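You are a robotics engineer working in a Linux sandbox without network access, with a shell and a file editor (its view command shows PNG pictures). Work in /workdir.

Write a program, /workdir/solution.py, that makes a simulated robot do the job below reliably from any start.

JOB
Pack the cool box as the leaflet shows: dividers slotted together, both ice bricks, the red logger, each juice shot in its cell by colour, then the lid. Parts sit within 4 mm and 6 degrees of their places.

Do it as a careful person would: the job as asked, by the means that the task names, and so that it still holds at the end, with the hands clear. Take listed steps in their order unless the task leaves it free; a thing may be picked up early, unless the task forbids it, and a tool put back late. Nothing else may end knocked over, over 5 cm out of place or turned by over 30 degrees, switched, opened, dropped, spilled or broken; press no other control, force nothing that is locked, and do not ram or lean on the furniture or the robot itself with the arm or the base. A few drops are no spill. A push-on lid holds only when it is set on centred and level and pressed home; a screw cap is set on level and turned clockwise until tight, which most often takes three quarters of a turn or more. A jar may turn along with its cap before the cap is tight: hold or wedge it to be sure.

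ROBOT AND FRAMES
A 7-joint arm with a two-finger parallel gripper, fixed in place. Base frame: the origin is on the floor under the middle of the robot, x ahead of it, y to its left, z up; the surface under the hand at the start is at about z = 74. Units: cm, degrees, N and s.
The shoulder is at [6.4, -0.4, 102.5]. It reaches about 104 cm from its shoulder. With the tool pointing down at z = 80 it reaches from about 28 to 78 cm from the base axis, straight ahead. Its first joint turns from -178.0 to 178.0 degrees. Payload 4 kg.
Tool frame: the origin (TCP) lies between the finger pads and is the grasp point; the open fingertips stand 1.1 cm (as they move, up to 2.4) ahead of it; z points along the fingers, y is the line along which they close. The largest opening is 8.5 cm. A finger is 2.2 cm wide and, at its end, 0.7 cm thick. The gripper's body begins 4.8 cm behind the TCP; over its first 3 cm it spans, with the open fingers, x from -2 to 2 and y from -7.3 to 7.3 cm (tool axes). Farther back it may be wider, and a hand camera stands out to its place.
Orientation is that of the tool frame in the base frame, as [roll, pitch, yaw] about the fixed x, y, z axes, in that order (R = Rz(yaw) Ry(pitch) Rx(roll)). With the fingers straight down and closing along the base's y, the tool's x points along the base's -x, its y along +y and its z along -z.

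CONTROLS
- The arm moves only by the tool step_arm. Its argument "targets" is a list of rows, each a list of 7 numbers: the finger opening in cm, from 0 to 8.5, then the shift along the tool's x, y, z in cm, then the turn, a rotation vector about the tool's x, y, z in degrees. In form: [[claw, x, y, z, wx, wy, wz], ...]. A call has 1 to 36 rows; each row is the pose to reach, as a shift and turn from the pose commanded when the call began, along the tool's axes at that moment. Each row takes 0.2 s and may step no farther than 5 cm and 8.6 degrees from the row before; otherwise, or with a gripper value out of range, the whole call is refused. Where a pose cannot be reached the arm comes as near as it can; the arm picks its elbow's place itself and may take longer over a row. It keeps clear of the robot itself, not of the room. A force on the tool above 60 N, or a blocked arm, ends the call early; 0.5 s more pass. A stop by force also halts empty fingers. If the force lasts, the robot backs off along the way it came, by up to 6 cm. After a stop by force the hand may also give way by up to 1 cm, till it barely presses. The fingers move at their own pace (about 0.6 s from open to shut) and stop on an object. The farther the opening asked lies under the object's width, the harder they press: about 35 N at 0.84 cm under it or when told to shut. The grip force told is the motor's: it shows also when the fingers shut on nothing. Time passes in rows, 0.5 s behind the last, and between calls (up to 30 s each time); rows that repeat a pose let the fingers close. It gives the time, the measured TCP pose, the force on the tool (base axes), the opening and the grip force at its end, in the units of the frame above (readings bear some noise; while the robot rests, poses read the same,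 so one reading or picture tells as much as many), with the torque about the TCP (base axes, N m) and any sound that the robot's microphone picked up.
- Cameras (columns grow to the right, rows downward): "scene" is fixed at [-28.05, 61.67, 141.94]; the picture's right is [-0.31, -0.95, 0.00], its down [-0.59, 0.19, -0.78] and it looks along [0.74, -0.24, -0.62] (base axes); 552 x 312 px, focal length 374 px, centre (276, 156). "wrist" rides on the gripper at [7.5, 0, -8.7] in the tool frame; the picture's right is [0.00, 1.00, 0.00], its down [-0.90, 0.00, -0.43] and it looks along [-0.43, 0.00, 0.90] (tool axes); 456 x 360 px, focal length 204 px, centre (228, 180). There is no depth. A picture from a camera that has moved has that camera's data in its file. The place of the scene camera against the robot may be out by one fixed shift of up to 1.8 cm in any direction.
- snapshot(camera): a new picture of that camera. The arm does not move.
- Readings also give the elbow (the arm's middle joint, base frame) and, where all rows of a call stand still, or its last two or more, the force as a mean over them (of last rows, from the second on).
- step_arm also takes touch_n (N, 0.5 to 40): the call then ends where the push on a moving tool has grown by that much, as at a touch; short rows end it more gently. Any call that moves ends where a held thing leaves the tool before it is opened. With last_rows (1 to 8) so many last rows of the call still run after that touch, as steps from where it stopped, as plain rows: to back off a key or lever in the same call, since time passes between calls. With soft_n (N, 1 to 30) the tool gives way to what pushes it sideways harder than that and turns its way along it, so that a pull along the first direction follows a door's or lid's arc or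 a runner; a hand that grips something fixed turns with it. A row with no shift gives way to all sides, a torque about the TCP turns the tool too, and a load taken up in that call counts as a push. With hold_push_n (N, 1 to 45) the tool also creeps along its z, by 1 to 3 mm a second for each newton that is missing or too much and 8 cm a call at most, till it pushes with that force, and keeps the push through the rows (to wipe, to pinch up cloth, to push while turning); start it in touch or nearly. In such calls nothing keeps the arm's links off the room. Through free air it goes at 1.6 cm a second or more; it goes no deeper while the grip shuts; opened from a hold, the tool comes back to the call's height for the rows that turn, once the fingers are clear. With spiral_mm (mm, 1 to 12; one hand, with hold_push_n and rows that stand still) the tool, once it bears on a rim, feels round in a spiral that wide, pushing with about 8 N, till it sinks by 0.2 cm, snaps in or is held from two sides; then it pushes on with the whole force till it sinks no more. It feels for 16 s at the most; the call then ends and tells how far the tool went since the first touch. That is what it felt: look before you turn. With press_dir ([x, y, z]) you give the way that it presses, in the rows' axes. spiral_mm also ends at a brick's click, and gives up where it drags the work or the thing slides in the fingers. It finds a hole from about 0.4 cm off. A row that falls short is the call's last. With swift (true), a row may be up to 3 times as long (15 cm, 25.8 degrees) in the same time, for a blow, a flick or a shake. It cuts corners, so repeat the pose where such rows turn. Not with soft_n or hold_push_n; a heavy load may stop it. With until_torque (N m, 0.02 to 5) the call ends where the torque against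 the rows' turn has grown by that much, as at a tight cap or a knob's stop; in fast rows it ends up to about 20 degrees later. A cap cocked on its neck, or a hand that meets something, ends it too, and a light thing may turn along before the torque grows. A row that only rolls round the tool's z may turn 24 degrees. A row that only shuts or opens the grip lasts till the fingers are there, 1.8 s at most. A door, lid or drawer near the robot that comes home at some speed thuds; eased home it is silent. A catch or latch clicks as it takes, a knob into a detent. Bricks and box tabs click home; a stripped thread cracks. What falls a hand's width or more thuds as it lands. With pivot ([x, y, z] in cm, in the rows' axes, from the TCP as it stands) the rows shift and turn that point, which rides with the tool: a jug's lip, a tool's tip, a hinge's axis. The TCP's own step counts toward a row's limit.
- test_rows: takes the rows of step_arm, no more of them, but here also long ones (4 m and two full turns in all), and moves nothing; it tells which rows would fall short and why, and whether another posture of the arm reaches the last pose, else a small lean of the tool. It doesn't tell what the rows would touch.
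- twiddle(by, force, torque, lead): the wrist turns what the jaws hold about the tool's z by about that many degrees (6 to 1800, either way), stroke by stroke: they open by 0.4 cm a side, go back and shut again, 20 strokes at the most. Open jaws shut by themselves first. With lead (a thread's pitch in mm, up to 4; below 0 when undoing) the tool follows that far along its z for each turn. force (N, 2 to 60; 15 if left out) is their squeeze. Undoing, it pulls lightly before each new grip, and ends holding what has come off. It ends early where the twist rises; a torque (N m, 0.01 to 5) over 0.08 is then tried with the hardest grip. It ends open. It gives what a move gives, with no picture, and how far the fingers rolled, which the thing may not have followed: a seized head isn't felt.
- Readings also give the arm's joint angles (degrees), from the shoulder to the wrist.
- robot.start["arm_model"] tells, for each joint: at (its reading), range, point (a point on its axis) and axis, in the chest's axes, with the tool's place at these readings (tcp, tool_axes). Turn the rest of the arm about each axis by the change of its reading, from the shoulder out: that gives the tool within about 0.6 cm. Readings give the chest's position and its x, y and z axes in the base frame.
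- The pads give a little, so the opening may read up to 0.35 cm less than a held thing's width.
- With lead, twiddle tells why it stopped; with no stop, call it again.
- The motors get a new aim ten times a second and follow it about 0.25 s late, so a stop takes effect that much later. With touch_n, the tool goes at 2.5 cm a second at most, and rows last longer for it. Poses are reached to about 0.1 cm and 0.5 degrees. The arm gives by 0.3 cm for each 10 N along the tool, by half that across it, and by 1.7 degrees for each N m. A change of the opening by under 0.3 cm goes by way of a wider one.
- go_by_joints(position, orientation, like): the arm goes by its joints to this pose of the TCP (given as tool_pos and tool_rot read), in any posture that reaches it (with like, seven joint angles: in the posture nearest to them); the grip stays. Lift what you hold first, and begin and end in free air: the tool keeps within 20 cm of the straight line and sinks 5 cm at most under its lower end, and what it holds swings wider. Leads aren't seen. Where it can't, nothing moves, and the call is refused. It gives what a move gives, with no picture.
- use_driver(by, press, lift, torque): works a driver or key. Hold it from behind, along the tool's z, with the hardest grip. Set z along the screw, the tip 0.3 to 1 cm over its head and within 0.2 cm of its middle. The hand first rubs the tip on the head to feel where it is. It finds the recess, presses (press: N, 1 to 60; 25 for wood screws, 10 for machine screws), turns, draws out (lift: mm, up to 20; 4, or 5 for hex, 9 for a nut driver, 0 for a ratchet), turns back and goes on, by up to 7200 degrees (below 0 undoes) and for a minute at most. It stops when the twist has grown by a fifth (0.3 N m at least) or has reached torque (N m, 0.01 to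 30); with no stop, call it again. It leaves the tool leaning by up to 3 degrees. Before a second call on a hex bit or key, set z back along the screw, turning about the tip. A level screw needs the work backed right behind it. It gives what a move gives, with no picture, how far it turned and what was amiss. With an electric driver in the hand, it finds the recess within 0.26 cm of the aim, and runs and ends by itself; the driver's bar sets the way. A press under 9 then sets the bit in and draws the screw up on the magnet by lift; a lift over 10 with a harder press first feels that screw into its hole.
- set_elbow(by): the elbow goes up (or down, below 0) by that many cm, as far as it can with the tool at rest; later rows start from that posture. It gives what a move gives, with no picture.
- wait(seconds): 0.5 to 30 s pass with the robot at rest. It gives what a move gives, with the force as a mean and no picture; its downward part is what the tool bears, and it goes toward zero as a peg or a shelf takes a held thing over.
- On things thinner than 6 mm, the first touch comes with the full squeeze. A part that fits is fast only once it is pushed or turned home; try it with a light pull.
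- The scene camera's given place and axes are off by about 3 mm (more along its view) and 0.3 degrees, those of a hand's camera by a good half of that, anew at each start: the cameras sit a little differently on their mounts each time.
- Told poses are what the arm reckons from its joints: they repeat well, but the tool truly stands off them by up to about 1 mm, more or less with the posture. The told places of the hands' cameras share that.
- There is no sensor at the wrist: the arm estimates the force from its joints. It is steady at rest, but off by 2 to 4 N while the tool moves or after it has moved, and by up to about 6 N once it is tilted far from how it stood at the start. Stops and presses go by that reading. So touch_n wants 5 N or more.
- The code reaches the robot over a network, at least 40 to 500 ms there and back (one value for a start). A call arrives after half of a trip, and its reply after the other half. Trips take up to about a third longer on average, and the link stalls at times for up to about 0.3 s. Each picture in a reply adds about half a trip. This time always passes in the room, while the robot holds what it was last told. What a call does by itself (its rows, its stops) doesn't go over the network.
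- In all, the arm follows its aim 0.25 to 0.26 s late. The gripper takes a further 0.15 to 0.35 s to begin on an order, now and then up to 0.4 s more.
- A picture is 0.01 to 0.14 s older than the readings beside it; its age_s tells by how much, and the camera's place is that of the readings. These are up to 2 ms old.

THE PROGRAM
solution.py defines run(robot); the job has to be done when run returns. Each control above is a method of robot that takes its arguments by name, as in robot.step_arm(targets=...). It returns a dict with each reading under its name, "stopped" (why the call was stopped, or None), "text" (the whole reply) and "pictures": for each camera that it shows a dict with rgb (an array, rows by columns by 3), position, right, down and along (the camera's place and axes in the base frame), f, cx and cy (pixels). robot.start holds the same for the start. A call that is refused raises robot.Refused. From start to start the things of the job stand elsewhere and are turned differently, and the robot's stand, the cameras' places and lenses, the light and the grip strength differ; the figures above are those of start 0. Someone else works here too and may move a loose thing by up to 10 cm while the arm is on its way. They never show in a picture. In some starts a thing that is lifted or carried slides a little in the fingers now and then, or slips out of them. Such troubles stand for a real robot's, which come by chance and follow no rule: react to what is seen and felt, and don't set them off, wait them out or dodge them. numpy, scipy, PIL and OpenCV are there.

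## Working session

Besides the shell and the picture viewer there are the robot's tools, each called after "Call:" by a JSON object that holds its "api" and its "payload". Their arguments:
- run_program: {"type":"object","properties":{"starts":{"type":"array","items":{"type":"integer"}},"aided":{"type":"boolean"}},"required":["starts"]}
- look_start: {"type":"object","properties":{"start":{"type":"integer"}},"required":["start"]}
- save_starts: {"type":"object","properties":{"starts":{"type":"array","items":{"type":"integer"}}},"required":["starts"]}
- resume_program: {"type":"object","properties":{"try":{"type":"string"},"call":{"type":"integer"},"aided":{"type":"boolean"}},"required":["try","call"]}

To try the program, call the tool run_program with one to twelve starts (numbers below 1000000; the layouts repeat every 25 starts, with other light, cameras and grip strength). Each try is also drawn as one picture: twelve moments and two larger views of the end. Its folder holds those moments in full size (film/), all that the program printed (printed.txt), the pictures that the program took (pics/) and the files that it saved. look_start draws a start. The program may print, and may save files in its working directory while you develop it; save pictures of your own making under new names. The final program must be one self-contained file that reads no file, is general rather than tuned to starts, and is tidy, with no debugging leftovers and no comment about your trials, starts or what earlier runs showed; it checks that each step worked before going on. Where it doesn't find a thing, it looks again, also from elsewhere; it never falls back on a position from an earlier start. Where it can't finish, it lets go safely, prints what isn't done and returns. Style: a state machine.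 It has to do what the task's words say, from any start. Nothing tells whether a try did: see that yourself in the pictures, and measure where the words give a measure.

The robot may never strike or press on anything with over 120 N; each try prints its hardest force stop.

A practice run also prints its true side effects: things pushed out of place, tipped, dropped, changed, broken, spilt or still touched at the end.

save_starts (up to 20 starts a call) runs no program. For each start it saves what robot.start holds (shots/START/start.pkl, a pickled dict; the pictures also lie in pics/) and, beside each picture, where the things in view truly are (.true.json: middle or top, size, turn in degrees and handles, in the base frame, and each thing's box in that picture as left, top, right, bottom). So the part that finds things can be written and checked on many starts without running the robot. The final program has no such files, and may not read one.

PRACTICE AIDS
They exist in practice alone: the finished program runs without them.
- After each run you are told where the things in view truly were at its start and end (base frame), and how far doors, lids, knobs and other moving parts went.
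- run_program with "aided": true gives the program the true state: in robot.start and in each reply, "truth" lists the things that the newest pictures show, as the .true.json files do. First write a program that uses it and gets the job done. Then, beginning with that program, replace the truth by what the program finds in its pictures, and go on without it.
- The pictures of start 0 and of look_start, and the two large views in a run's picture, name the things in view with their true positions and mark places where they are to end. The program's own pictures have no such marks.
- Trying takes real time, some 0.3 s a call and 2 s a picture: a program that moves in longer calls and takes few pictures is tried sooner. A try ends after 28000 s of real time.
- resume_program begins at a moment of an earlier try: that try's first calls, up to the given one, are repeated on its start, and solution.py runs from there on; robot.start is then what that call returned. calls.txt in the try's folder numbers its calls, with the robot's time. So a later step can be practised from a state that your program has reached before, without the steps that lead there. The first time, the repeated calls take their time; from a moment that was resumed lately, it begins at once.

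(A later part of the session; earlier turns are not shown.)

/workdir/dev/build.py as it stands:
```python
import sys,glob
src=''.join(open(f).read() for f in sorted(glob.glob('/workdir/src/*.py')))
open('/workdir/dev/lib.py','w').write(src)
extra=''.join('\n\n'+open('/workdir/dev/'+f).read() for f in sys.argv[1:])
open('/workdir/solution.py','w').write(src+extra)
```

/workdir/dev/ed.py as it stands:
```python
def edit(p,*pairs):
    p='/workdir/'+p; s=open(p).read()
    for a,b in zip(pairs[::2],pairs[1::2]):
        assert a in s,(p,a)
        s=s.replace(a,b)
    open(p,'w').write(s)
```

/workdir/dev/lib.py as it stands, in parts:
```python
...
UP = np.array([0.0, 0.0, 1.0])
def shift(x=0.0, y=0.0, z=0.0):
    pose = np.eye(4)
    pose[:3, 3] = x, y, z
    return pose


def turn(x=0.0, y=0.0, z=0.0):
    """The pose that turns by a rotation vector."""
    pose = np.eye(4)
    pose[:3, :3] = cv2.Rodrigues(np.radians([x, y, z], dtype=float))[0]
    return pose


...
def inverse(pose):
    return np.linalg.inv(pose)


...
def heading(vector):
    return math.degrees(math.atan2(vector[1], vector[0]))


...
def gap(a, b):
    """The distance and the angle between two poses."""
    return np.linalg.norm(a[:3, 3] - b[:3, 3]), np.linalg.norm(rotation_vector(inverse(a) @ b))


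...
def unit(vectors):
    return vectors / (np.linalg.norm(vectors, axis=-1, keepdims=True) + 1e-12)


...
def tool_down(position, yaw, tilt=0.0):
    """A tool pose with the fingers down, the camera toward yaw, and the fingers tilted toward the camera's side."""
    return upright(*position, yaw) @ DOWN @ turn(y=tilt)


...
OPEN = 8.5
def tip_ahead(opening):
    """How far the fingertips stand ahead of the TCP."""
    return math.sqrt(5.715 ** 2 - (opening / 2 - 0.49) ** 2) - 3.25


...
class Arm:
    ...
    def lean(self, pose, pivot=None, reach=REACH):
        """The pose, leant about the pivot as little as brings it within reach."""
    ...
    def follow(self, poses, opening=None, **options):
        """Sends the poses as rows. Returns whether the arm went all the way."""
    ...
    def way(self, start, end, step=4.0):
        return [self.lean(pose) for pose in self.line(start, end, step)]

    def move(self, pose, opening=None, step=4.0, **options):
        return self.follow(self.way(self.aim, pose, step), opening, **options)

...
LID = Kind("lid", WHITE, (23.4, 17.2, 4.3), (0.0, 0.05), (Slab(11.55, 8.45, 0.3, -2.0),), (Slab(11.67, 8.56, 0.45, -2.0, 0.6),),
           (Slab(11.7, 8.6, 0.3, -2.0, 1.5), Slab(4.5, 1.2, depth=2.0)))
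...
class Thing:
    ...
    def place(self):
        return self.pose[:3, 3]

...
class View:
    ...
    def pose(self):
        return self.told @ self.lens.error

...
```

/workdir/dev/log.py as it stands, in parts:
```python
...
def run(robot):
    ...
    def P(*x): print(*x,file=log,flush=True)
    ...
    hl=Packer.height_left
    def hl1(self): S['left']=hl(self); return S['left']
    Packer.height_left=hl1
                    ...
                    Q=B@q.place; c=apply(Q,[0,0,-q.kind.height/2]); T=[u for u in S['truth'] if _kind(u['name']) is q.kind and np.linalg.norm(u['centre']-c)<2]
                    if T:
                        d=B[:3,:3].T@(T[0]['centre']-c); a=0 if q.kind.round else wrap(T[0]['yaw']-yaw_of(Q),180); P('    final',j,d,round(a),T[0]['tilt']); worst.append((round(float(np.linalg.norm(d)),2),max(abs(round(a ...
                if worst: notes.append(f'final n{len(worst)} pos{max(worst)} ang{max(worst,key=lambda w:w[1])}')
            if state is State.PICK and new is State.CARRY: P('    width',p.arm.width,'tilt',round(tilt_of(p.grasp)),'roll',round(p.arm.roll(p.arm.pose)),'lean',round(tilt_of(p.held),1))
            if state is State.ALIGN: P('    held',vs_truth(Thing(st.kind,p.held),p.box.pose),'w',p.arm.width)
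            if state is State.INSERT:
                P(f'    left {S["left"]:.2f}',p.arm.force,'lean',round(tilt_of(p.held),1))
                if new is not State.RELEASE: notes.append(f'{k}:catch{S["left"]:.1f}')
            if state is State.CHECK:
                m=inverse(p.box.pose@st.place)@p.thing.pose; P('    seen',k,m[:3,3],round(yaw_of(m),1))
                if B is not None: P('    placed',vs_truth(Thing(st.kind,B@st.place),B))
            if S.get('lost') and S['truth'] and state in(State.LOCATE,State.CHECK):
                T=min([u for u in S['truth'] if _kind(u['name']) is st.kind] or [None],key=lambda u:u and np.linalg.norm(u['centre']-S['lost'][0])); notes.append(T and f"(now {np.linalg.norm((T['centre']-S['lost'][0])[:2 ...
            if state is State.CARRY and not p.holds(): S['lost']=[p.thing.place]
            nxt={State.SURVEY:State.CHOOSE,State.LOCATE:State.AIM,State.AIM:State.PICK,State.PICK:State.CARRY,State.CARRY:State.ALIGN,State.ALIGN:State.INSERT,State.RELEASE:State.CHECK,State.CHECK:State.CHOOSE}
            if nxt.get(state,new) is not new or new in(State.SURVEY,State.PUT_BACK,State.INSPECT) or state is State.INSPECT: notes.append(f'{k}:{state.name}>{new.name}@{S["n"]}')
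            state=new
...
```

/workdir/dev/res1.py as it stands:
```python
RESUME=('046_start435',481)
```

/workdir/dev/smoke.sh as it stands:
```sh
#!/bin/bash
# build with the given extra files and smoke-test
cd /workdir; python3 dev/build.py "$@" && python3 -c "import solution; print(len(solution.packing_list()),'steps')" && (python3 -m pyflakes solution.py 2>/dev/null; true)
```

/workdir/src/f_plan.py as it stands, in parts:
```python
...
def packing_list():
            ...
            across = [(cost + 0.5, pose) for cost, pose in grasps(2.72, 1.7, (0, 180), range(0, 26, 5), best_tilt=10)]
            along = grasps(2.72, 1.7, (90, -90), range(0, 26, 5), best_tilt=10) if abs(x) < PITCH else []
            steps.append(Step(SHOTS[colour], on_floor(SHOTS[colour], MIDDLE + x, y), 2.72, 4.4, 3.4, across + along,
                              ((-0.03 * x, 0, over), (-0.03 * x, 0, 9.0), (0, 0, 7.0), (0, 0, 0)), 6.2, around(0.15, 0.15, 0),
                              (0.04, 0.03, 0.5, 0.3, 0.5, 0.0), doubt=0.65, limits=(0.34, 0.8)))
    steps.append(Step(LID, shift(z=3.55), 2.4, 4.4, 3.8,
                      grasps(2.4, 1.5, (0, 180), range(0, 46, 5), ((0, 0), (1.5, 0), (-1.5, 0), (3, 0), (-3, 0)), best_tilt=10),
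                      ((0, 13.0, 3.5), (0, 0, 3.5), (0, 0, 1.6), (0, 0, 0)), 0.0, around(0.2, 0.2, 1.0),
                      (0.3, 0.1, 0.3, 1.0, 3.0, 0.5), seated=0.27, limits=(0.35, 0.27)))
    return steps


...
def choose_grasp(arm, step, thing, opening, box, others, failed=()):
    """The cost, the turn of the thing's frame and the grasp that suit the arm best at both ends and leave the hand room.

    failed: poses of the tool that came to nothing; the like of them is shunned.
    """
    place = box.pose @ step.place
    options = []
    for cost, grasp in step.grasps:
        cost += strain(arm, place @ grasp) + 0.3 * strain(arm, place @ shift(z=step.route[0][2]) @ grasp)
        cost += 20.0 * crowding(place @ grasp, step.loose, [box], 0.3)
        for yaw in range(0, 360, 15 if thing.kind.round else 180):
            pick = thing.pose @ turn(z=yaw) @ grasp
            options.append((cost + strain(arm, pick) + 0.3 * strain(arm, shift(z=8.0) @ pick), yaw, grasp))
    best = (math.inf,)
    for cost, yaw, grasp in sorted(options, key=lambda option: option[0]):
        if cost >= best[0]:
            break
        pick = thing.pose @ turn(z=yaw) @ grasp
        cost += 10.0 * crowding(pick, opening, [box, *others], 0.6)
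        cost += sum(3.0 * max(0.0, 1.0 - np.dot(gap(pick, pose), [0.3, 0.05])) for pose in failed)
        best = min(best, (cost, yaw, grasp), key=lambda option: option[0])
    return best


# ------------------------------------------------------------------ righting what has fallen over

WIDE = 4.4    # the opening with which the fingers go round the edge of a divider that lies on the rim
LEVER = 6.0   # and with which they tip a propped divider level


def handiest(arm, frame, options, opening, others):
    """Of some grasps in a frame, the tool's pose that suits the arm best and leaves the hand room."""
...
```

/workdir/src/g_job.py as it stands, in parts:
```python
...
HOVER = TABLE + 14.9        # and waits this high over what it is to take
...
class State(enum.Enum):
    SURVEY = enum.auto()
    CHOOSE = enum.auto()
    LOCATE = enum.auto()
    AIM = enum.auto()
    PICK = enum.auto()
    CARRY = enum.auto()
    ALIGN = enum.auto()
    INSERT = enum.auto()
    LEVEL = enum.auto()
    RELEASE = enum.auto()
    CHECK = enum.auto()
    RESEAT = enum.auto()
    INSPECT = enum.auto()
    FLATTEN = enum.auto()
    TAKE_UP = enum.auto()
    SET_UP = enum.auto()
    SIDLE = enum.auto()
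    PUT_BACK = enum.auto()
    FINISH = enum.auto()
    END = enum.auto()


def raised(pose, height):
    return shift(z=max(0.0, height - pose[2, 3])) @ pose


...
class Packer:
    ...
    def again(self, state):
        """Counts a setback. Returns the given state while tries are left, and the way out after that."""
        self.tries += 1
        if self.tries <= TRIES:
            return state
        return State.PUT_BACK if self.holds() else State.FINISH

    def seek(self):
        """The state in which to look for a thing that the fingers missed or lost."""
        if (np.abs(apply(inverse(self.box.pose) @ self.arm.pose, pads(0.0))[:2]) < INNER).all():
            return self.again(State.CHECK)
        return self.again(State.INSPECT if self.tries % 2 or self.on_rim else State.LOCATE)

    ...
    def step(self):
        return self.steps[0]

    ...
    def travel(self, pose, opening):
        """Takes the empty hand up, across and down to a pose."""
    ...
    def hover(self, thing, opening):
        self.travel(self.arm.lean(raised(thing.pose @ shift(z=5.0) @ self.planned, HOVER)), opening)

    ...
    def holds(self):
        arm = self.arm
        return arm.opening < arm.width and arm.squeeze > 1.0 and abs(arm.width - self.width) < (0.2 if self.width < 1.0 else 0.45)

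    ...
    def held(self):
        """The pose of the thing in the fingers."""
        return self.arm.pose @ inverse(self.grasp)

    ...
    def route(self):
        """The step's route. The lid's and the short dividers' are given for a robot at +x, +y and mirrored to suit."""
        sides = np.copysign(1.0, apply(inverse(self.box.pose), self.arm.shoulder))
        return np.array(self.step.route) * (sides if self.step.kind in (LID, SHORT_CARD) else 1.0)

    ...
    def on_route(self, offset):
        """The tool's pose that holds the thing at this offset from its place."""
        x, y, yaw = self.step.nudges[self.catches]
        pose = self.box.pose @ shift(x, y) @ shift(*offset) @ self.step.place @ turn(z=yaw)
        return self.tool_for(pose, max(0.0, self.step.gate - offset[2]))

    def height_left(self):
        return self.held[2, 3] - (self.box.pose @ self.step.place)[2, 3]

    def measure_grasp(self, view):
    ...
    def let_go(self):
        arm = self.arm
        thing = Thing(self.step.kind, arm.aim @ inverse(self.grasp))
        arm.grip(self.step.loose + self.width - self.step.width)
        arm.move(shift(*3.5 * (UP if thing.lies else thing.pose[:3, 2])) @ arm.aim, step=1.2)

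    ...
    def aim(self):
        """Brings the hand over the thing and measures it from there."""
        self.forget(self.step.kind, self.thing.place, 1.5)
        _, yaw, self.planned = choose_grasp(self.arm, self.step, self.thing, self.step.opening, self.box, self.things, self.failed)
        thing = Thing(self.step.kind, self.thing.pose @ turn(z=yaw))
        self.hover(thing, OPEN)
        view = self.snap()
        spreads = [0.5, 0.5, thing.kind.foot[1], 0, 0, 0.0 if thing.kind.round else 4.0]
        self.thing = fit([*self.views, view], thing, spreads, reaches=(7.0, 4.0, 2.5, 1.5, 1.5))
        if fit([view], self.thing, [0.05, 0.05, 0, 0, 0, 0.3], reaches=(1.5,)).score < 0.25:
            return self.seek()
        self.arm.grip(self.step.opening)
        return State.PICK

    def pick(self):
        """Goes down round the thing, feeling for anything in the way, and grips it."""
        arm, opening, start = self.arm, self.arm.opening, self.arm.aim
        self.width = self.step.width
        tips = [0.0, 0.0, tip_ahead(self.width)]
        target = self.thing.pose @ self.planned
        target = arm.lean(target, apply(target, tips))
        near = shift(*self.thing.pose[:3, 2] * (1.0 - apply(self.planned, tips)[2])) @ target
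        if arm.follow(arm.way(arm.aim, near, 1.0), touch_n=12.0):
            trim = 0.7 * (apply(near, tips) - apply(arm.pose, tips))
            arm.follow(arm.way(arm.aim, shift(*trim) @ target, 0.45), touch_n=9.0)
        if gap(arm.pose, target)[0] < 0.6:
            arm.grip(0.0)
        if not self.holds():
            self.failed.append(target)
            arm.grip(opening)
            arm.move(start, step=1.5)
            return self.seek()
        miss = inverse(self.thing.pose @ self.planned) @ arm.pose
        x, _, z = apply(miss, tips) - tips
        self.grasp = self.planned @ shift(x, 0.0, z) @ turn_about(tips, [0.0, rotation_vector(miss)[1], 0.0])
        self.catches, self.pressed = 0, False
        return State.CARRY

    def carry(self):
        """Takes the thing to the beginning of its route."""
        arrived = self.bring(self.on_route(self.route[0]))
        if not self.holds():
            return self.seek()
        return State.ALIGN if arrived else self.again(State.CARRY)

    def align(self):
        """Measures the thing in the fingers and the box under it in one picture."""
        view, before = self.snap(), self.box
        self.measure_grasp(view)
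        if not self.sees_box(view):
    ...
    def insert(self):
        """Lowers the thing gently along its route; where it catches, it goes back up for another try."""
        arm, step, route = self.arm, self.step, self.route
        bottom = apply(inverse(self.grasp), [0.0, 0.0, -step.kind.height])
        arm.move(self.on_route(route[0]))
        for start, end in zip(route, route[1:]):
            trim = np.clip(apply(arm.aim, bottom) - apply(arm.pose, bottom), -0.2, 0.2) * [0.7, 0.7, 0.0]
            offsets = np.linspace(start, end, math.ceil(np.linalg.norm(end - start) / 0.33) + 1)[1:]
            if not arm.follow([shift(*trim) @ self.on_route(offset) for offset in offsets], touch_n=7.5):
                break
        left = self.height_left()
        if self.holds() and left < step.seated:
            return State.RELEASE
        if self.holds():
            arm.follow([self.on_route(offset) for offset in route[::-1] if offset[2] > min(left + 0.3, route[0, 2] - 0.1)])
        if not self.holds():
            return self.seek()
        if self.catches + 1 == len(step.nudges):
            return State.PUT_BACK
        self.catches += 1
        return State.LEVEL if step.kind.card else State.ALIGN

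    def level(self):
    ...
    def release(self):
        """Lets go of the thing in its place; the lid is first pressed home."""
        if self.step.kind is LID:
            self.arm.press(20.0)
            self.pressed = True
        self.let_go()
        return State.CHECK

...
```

```bash
cd /workdir; cp -r src dev/src_v3; python3 - <<'E'
import sys; sys.path.insert(0,'dev')
from ed import edit
edit('src/f_plan.py','''        best = min(best, (cost, yaw, grasp), key=lambda option: option[0])
    return best
''','''        best = min(best, (cost, yaw, grasp), key=lambda option: option[0])
    return best


def choose_hook(arm, lid):
    """The tool's pose with the shut fingers behind the lid's handle, and the pull that draws the lid nearer."""
    outward = unit((lid.place - arm.shoulder) * [1.0, 1.0, 0.0])
    across = lid.pose[:3, 1] * np.sign(lid.pose[:3, 1] @ outward)
    tips = lid.place + 4.0 * across - 0.8 * UP
    return arm.lean(tool_down(tips, heading(across), 20.0) @ shift(z=-tip_ahead(0.0)), tips), -7.0 * outward
''','seated=0.27, limits=(0.35, 0.27)','seated=0.8, limits=(0.35, 0.27)')
edit('src/g_job.py','''    PICK = enum.auto()
''','''    DRAW = enum.auto()
    PICK = enum.auto()
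''','''    LEVEL = enum.auto()
''','''    PRESS = enum.auto()
    WITHDRAW = enum.auto()
    LEVEL = enum.auto()
''','''        thing = Thing(self.step.kind, self.thing.pose @ turn(z=yaw))
        self.hover(thing, OPEN)
''','''        thing = Thing(self.step.kind, self.thing.pose @ turn(z=yaw))
        pick = thing.pose @ self.planned
        if thing.kind is LID and gap(pick, self.arm.lean(pick))[1] > (9.0 if len(self.failed) < 2 else 2.0):
            return self.again(State.DRAW)
        self.hover(thing, OPEN)
''','''    def pick(self):
''','''    def draw(self):
        """Draws the lid nearer by its handle where it stands too far off for a square grasp."""
        arm = self.arm
        hook, pull = choose_hook(arm, self.thing)
        self.travel(arm.lean(raised(hook, HOVER)), 0.0)
        arm.move(hook, step=0.45, touch_n=7.0)
        if gap(arm.pose, hook)[0] < 0.6:
            arm.move(shift(*pull) @ hook, step=0.45, touch_n=9.0)
        arm.move(shift(*4.0 * UP - 0.1 * pull) @ arm.aim, step=1.2)
        return State.LOCATE

    def pick(self):
''','''        """Lowers the thing gently along its route; where it catches, it goes back up for another try."""''','''        """Lowers the thing gently along its route, till it is there or catches."""''',
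'''        left = self.height_left()
        if self.holds() and left < step.seated:
            return State.RELEASE
        if self.holds():
            arm.follow([self.on_route(offset) for offset in route[::-1] if offset[2] > min(left + 0.3, route[0, 2] - 0.1)])
        if not self.holds():
            return self.seek()
        if self.catches + 1 == len(step.nudges):
            return State.PUT_BACK
        self.catches += 1
        return State.LEVEL if step.kind.card else State.ALIGN
''','''        if not self.holds():
            return self.seek()
        if self.height_left(arm.pose) > step.seated:
            return State.WITHDRAW
        return State.PRESS if step.kind is LID else State.RELEASE

    def press(self):
        """Presses the lid home, and feels whether it goes down all the way."""
        self.pressed = self.height_left(self.arm.press(20.0)) < 0.25
        return State.RELEASE if self.pressed else State.WITHDRAW

    def withdraw(self):
        """Takes a thing that caught back up along its route, for another try."""
        lowest = min(self.height_left(self.arm.pose) + 0.3, self.route[0, 2] - 0.1)
        self.arm.follow([self.on_route(offset) for offset in self.route[::-1] if offset[2] > lowest])
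        if not self.holds():
            return self.seek()
        if self.catches + 1 == len(self.step.nudges):
            return State.PUT_BACK
        self.catches += 1
        return State.LEVEL if self.step.kind.card else State.ALIGN
''','''        """Lets go of the thing in its place; the lid is first pressed home."""
        if self.step.kind is LID:
            self.arm.press(20.0)
            self.pressed = True
        self.let_go()
''','''        """Lets go of the thing in its place."""
        self.let_go()
''','''    def height_left(self):
        return self.held[2, 3] - (self.box.pose @ self.step.place)[2, 3]
''','''    def height_left(self, tool):
        """How high over its place the held thing is with the tool in this pose."""
        return (tool @ inverse(self.grasp))[2, 3] - (self.box.pose @ self.step.place)[2, 3]
''')
edit('dev/log.py',"def hl1(self): S['left']=hl(self); return S['left']","def hl1(self,tool): S['left']=hl(self,tool); return S['left']",
"""                if new is not State.RELEASE: notes.append(f'{k}:catch{S["left"]:.1f}')
""","""                if new not in(State.RELEASE,State.PRESS): notes.append(f'{k}:catch{S["left"]:.1f}')
                S['left0']=S['left']
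            if state is State.PRESS: notes.append(f'press{S["left0"]:.2f}>{S["left"]:.2f}')
            if state is State.DRAW: P('    draw',p.arm.pose[:3,3],p.arm.joints)
""")
E
echo "RESUME=('049_start438',368)" > dev/res1.py; dev/smoke.sh log.py res1.py
```

```text
16 steps
```

Call:
{"api": "resume_program", "payload": {"try": "049_start438", "call": 368, "aided": true}}

```text
start 438: the program ran to its end; ended at 798 s after 44 calls; force stops 0; side effects: none; picture: runs/050_start438/film.png
truly, at the start (base frame, cm): white cool box middle [53.4, 51.4, 79.7], turned 54.0 degrees; white foam lid middle [37.3, 72.9, 76.1], turned -3.0 degrees; long card divider middle [20.1, 62.1, 77.9], turned -42.0 degrees; short card divider middle [13.4, 63.3, 77.9], turned -42.0 degrees; short card divider middle [21.9, 55.6, 77.9], turned -42.0 degrees; short card divider middle [11.0, 60.6, 77.9], turned -42.0 degrees; red temperature logger middle [35.6, 42.5, 78.1], turned 39.0 degrees; blue ice brick middle [66.8, 30.5, 78.8], turned -45.0 degrees; blue ice brick middle [71.0, 34.8, 78.8], turned -45.0 degrees; orange juice shot middle [59.6, 27.2, 78.6], turned -45.0 degrees; green juice shot middle [50.6, 26.0, 78.6], turned -8.0 degrees; green juice shot middle [63.6, 23.3, 78.6], turned 29.0 degrees; orange juice shot middle [77.3, 8.0, 78.2], turned 135.0 degrees; purple juice shot middle [54.6, 22.1, 78.6], turned 103.0 degrees; orange juice shot middle [61.7, 16.0, 78.6], turned -59.0 degrees; orange juice shot middle [55.6, 31.1, 78.6], turned 177.0 degrees
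truly, at the end (base frame, cm): white cool box middle [53.4, 51.6, 79.7], turned 54.0 degrees; white foam lid middle [53.3, 51.6, 86.8], turned 54.0 degrees; grey cold tray middle [63.4, 27.1, 74.8], turned -45.0 degrees
The cool box is packed and shut.
notes 15:moved9 15:AIM>DRAW@374 15:moved5 press0.38>0.03 | t 798.0 calls 412 fmax 21
```

```bash
cd /workdir; cut -c1-160 $(ls -d runs/*_start438 | tail -1)/log.txt | head -60; echo "RESUME=('049_start446',380)" > dev/res1.py; dev/smoke.sh log.py res1.py
```

```text
LOCATE 15 lid call 368 t None
      search lid 0.84[34.13 80.92]
      search lid 0.80[34.13 80.92]
AIM 15 lid call 374 t 711.0
DRAW 15 lid call 374 t 711.0
    draw [31.8  77.68 83.61] [ 63.9  62.9 -12.6  50.3   3.6  37.   24.7]
LOCATE 15 lid call 379 t 729.6
      search lid 0.74[33.81 75.64]
      search lid 0.85[33.97 75.48]
AIM 15 lid call 385 t 740.1
      fit lid 1.00 d[-0.09  0.05 -0.05][-0.    0.   -0.44] err[-0.12  0.02  0.  ] yaw0.2 tilt0.0/0
      fit lid 1.00 d[-0.01 -0.01 -0.  ][-0.    0.   -0.01] err[-0.13  0.01  0.  ] yaw0.2 tilt0.0/0
PICK 15 lid call 389 t 751.8
    width 2.48 tilt 31 roll -76 lean 3.8
CARRY 15 lid call 392 t 759.8
ALIGN 15 lid call 393 t 764.6
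      fit lid 0.98 d[ 0.21  0.01 -0.03][-2.26  0.32 -0.62] err[0.02 0.01 0.01] yaw0.2 tilt2.3/2
      fit cool box 1.00 d[ 0.01  0.   -0.  ][0.   0.   0.23] err[0.04 0.05 0.  ] yaw0.1 tilt0.0/0
    slide [ 0.07  0.14 -0.05] -1.8
    held err[0.02 0.01 0.01] yaw0.2 tilt2.3/2 w 2.44
INSERT 15 lid call 394 t 764.6
    call 399 stopped in row 5: the force on the tool changed by as much a [-1.1  0.7  1.3] 2.44 
    left 0.38 [-1.1  0.7  1.3] lean 0.3
PRESS 15 lid call 399 t 779.1
    call 402  [-3.4 -2.9 12.2] 2.44 
    call 403  [-3.9 -3.1 16. ] 2.44 
    call 404  [-5.  -3.8 20.1] 2.44 
RELEASE 15 lid call 405 t 786.4
CHECK 15 lid call 407 t 789.2
      search lid 0.77[53.28 51.55]
      search lid 0.36[53.04 51.31]
      search lid 0.27[53.04 51.31]
      search lid 0.21[52.32 51.19]
      search lid 0.18[55.8  53.83]
      search lid 0.15[53.52 53.83]
      fit lid 1.00 d[ 0.04  0.04 -0.03][ 0.    0.   -0.06] err[-0.    0.02 -0.03] yaw0.1 tilt0.0/0
    seen 15 [ 0.04  0.04 -0.03] 0.2
    placed err[ 0.06 -0.08  0.  ] yaw0.0 tilt0.0/0
CHOOSE 16  call 411 t 793.3
FINISH 16  call 411 t 793.3
notes 15:moved9 15:AIM>DRAW@374 15:moved5 press0.38>0.03 | t 798.0 calls 412 fmax 21
16 steps
```

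Call:
{"api": "resume_program", "payload": {"try": "049_start446", "call": 380, "aided": true}}

```text
start 446: the program ran to its end; ended at 746 s after 29 calls; force stops 0; side effects: none; picture: runs/051_start446/film.png
truly, at the start (base frame, cm): white cool box middle [58.4, 4.2, 79.7], turned -10.0 degrees; white foam lid middle [67.8, 31.3, 76.1], turned -82.0 degrees; long card divider middle [46.6, 27.8, 77.9], turned -91.0 degrees; short card divider middle [43.1, 33.6, 77.9], turned -91.0 degrees; short card divider middle [42.9, 22.2, 77.9], turned -91.0 degrees; short card divider middle [39.5, 33.7, 77.9], turned -91.0 degrees; red temperature logger middle [40.2, 23.0, 78.9], turned 75.0 degrees; blue ice brick middle [59.8, -20.2, 78.8], turned -90.0 degrees; blue ice brick middle [65.8, -20.2, 78.8], turned -90.0 degrees; orange juice shot middle [52.4, -17.4, 78.6], turned -90.0 degrees; green juice shot middle [40.0, -0.3, 78.2], turned -160.0 degrees; green juice shot middle [52.4, -23.0, 78.6], turned -16.0 degrees; orange juice shot middle [40.3, -33.7, 78.2], turned -17.0 degrees; purple juice shot middle [45.2, -17.4, 78.6], turned 58.0 degrees; orange juice shot middle [46.1, -25.1, 78.6], turned -40.0 degrees; orange juice shot middle [53.0, -10.5, 78.6], turned -102.0 degrees
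truly, at the end (base frame, cm): white cool box middle [58.7, 4.2, 79.7], turned -10.0 degrees; white foam lid middle [58.7, 4.2, 86.8], turned 170.0 degrees; grey cold tray middle [55.0, -20.2, 74.8], turned -90.0 degrees; black divider rack middle [43.0, 27.9, 75.1], turned -91.0 degrees
The cool box is packed and shut.
notes press0.71>0.65 press0.38>-0.12 | t 745.8 calls 409 fmax 24
```

```bash
cd /workdir; cat dev/w2.py; python3 dev/w2.py 049; python3 dev/w2.py 046; grep -n "LOCATE 4" -m1 -A42 runs/049_start445/log.txt | cut -c1-150; grep "final" runs/049_start445/log.txt
```

```text
import sys,glob,re,numpy as np
np.set_printoptions(precision=2,suppress=True,linewidth=200)
num=r'\s*(-?[\d.]+)'
S={}
for f in sorted(sum([glob.glob(f'runs/{p}*/log.txt') for p in sys.argv[1:]],[])):
    for l in open(f):
        m=re.match(r'\s+final (\d+) \['+num*3,l)
        if m: S.setdefault(int(m[1]),[]).append([float(m[k]) for k in (2,3,4)])
for k in sorted(S):
    a=np.array(S[k]); print(k,len(a),a.mean(0),a.std(0),'worst',a[np.argmax(np.linalg.norm(a,axis=1))])
0 12 [0.03 0.01 0.  ] [0.05 0.06 0.  ] worst [ 0.11 -0.07 -0.  ]
1 12 [0.01 0.01 0.  ] [0.04 0.05 0.  ] worst [-0.02  0.1  -0.  ]
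2 12 [0.05 0.   0.  ] [0.05 0.09 0.  ] worst [ 0.16 -0.02 -0.  ]
3 12 [0.01 0.01 0.  ] [0.04 0.09 0.  ] worst [ 0.07 -0.13 -0.  ]
4 12 [-0.06  0.    0.  ] [0.13 0.08 0.  ] worst [-0.29  0.12  0.  ]
5 12 [-0.05 -0.04  0.  ] [0.1  0.04 0.  ] worst [-0.25 -0.04  0.  ]
6 12 [0.02 0.01 0.  ] [0.07 0.06 0.  ] worst [ 0.12  0.07 -0.  ]
7 8 [ 0.07  0.   -0.05] [0.06 0.04 0.  ] worst [ 0.17  0.06 -0.05]
8 12 [ 0.03 -0.01 -0.05] [0.06 0.05 0.  ] worst [ 0.1  -0.1  -0.05]
9 12 [ 0.03  0.01 -0.05] [0.05 0.07 0.  ] worst [ 0.13 -0.06 -0.05]
10 4 [ 0.05  0.02 -0.05] [0.07 0.04 0.  ] worst [ 0.16  0.01 -0.05]
11 12 [ 0.03 -0.01 -0.05] [0.06 0.07 0.  ] worst [ 0.04 -0.18 -0.05]
12 12 [ 0.04 -0.01 -0.05] [0.03 0.08 0.  ] worst [ 0.02  0.16 -0.05]
13 12 [ 0.01 -0.01 -0.05] [0.09 0.11 0.  ] worst [ 0.03  0.23 -0.05]
14 12 [ 0.02 -0.01 -0.05] [0.07 0.11 0.  ] worst [ 0.16  0.13 -0.05]
0 12 [ 0.01 -0.01  0.  ] [0.06 0.06 0.  ] worst [ 0.11 -0.07 -0.  ]
1 12 [-0.02  0.01  0.  ] [0.05 0.05 0.  ] worst [-0.03  0.11 -0.  ]
2 12 [ 0.05 -0.02  0.  ] [0.07 0.07 0.  ] worst [ 0.16  0.08 -0.  ]
3 12 [-0.02 -0.02  0.  ] [0.07 0.08 0.  ] worst [-0.15  0.04 -0.  ]
4 12 [-0.03 -0.01  0.  ] [0.08 0.06 0.  ] worst [-0.15 -0.11  0.  ]
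5 12 [-0.05 -0.01  0.  ] [0.08 0.07 0.  ] worst [-0.23  0.04  0.  ]
6 12 [ 0.   -0.04  0.  ] [0.07 0.09 0.  ] worst [ 0.1  -0.17 -0.  ]
7 6 [-0.01 -0.07 -0.05] [0.13 0.07 0.  ] worst [-0.23 -0.09 -0.05]
8 12 [-0.04 -0.01 -0.05] [0.09 0.08 0.  ] worst [-0.24 -0.01 -0.05]
9 12 [-0.   -0.01 -0.05] [0.08 0.09 0.  ] worst [-0.01  0.21 -0.05]
10 6 [-0.03  0.02 -0.05] [0.15 0.05 0.  ] worst [-0.2   0.08 -0.05]
11 12 [ 0.01 -0.04 -0.05] [0.08 0.07 0.  ] worst [ 0.08 -0.17 -0.05]
12 12 [ 0.01  0.   -0.05] [0.11 0.05 0.  ] worst [ 0.19  0.05 -0.05]
13 12 [-0.01 -0.03 -0.05] [0.06 0.06 0.  ] worst [-0.   -0.14 -0.05]
14 12 [-0.01  0.02 -0.05] [0.06 0.07 0.  ] worst [-0.07  0.15 -0.05]
162:LOCATE 4 ice brick call 137 t 260.9
163-      search ice brick 0.88[78.7  28.64] 0.77[74.54 24.48]
164-AIM 4 ice brick call 139 t 263.8
165-      fit ice brick 0.99 d[-0.12  0.04  0.03][ 0.   -0.   -0.79] err[-0.    0.06  0.03] yaw-0.2 tilt0.0/0
166-      fit ice brick 0.96 d[0.   0.01 0.  ][ 0.   -0.   -0.02] err[-0.    0.07  0.03] yaw-0.3 tilt0.0/0
167-PICK 4 ice brick call 143 t 269.9
168-    width 1.68 tilt 20 roll 28 lean 0.2
169-CARRY 4 ice brick call 146 t 274.6
170-ALIGN 4 ice brick call 147 t 279.8
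171-      fit ice brick 0.88 d[ 0.01 -0.08 -0.05][0.41 0.23 0.14] err[-0.07 -0.04 -0.04] yaw0.4 tilt5.6/6
172-      fit cool box 1.00 d[-0.05 -0.04  0.  ][-0.   -0.   -0.02] err[-0.07 -0.01 -0.  ] yaw0.3 tilt0.0/0
173-    slide [ 0.06 -0.02  0.02] -0.0
174-    held err[-0.07 -0.04 -0.05] yaw0.4 tilt5.6/6 w 1.68
175-INSERT 4 ice brick call 148 t 279.8
176-    left 0.14 [0.7 3.3 0.9] lean 1.0
177-RELEASE 4 ice brick call 153 t 291.7
178-CHECK 4 ice brick call 155 t 294.3
179-      fit cool box 1.00 d[0.03 0.06 0.  ][0.   0.   0.02] err[ 0.04 -0.01 -0.  ] yaw0.3 tilt0.0/0
180-      search ice brick 0.76[58.01 50.94]
181-      search ice brick 0.65[57.89 50.82]
182-      search ice brick 0.44[57.65 50.22]
183-      search ice brick 0.28[58.73 50.34]
184-      search ice brick 0.13[58.01 51.9 ]
185-      search ice brick 0.10[58.85 51.78]
186-      fit ice brick 0.62 d[-0.07  0.12 -0.05][-0.   -0.    0.39] err[-0.02  0.01 -0.05] yaw0.2 tilt0.0/0
187-    seen 4 [-0.22 -0.07 -0.05] -0.1
188-    placed err[0.19 0.08 0.  ] yaw0.0 tilt0.0/0
189-CHOOSE 5 ice brick call 160 t 301.1
190-LOCATE 5 ice brick call 160 t 301.1
191-      search ice brick 0.87[74.38 24.48]
192-AIM 5 ice brick call 162 t 304.3
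193-      fit ice brick 0.98 d[-0.07 -0.04  0.03][-0.   -0.   -0.75] err[ 0.07 -0.    0.03] yaw-0.2 tilt0.0/0
194-      fit ice brick 0.96 d[ 0.01 -0.    0.  ][ 0.   -0.    0.01] err[ 0.08 -0.01  0.03] yaw-0.2 tilt0.0/0
195-PICK 5 ice brick call 166 t 310.8
196-    width 1.68 tilt 5 roll 27 lean 0.2
197-CARRY 5 ice brick call 169 t 315.7
198-ALIGN 5 ice brick call 170 t 321.3
199-      fit ice brick 0.90 d[ 0.03 -0.06 -0.03][-0.6   0.02  0.23] err[-0.    0.01 -0.1 ] yaw0.6 tilt6.5/7
200-      fit cool box 1.00 d[ 0.05 -0.04 -0.  ][-0.    0.   -0.07] err[ 0.09 -0.06 -0.  ] yaw0.2 tilt0.0/0
201-    slide [0.12 0.07 0.1 ] 0.3
202-    held err[ 0.01  0.01 -0.1 ] yaw0.6 tilt6.5/7 w 1.68
203-INSERT 5 ice brick call 171 t 321.3
204-    left 0.20 [2.2 0.7 1.7] lean 1.7
    final 0 [-0.02  0.04 -0.  ] 0 0
    final 1 [-0.02  0.04 -0.  ] 1 1
    final 2 [-0.03  0.15 -0.  ] -1 0
    final 3 [-0.03  0.07 -0.  ] 0 0
    final 4 [-0.29  0.12  0.  ] 0 0
    final 5 [-0.25 -0.04  0.  ] 0 0
    final 6 [ 0.04 -0.06 -0.  ] 0 0
    final 7 [-0.01  0.   -0.05] 0 0
    final 8 [-0.02  0.05 -0.05] 0 0
    final 9 [ 0.05  0.1  -0.05] 0 0
    final 11 [-0.09 -0.08 -0.05] 0 0
    final 12 [ 0.11  0.07 -0.05] 0 0
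    final 13 [ 0.12  0.04 -0.05] 0 0
    final 14 [ 0.04  0.15 -0.05] 0 0
notes 1:catch6.6 3:CHOOSE>SURVEY@102 final n14 pos(0.31, 0, 4) ang(0.04, 1, 1) | t 728.4 calls 409 fmax 22
```

```bash
cd /workdir; dev/smoke.sh log.py; du -sh runs; df -h /workdir | tail -1
```

```text
16 steps
3.4G	runs
/dev/vda        252G  4.9G   77G   6% /
```

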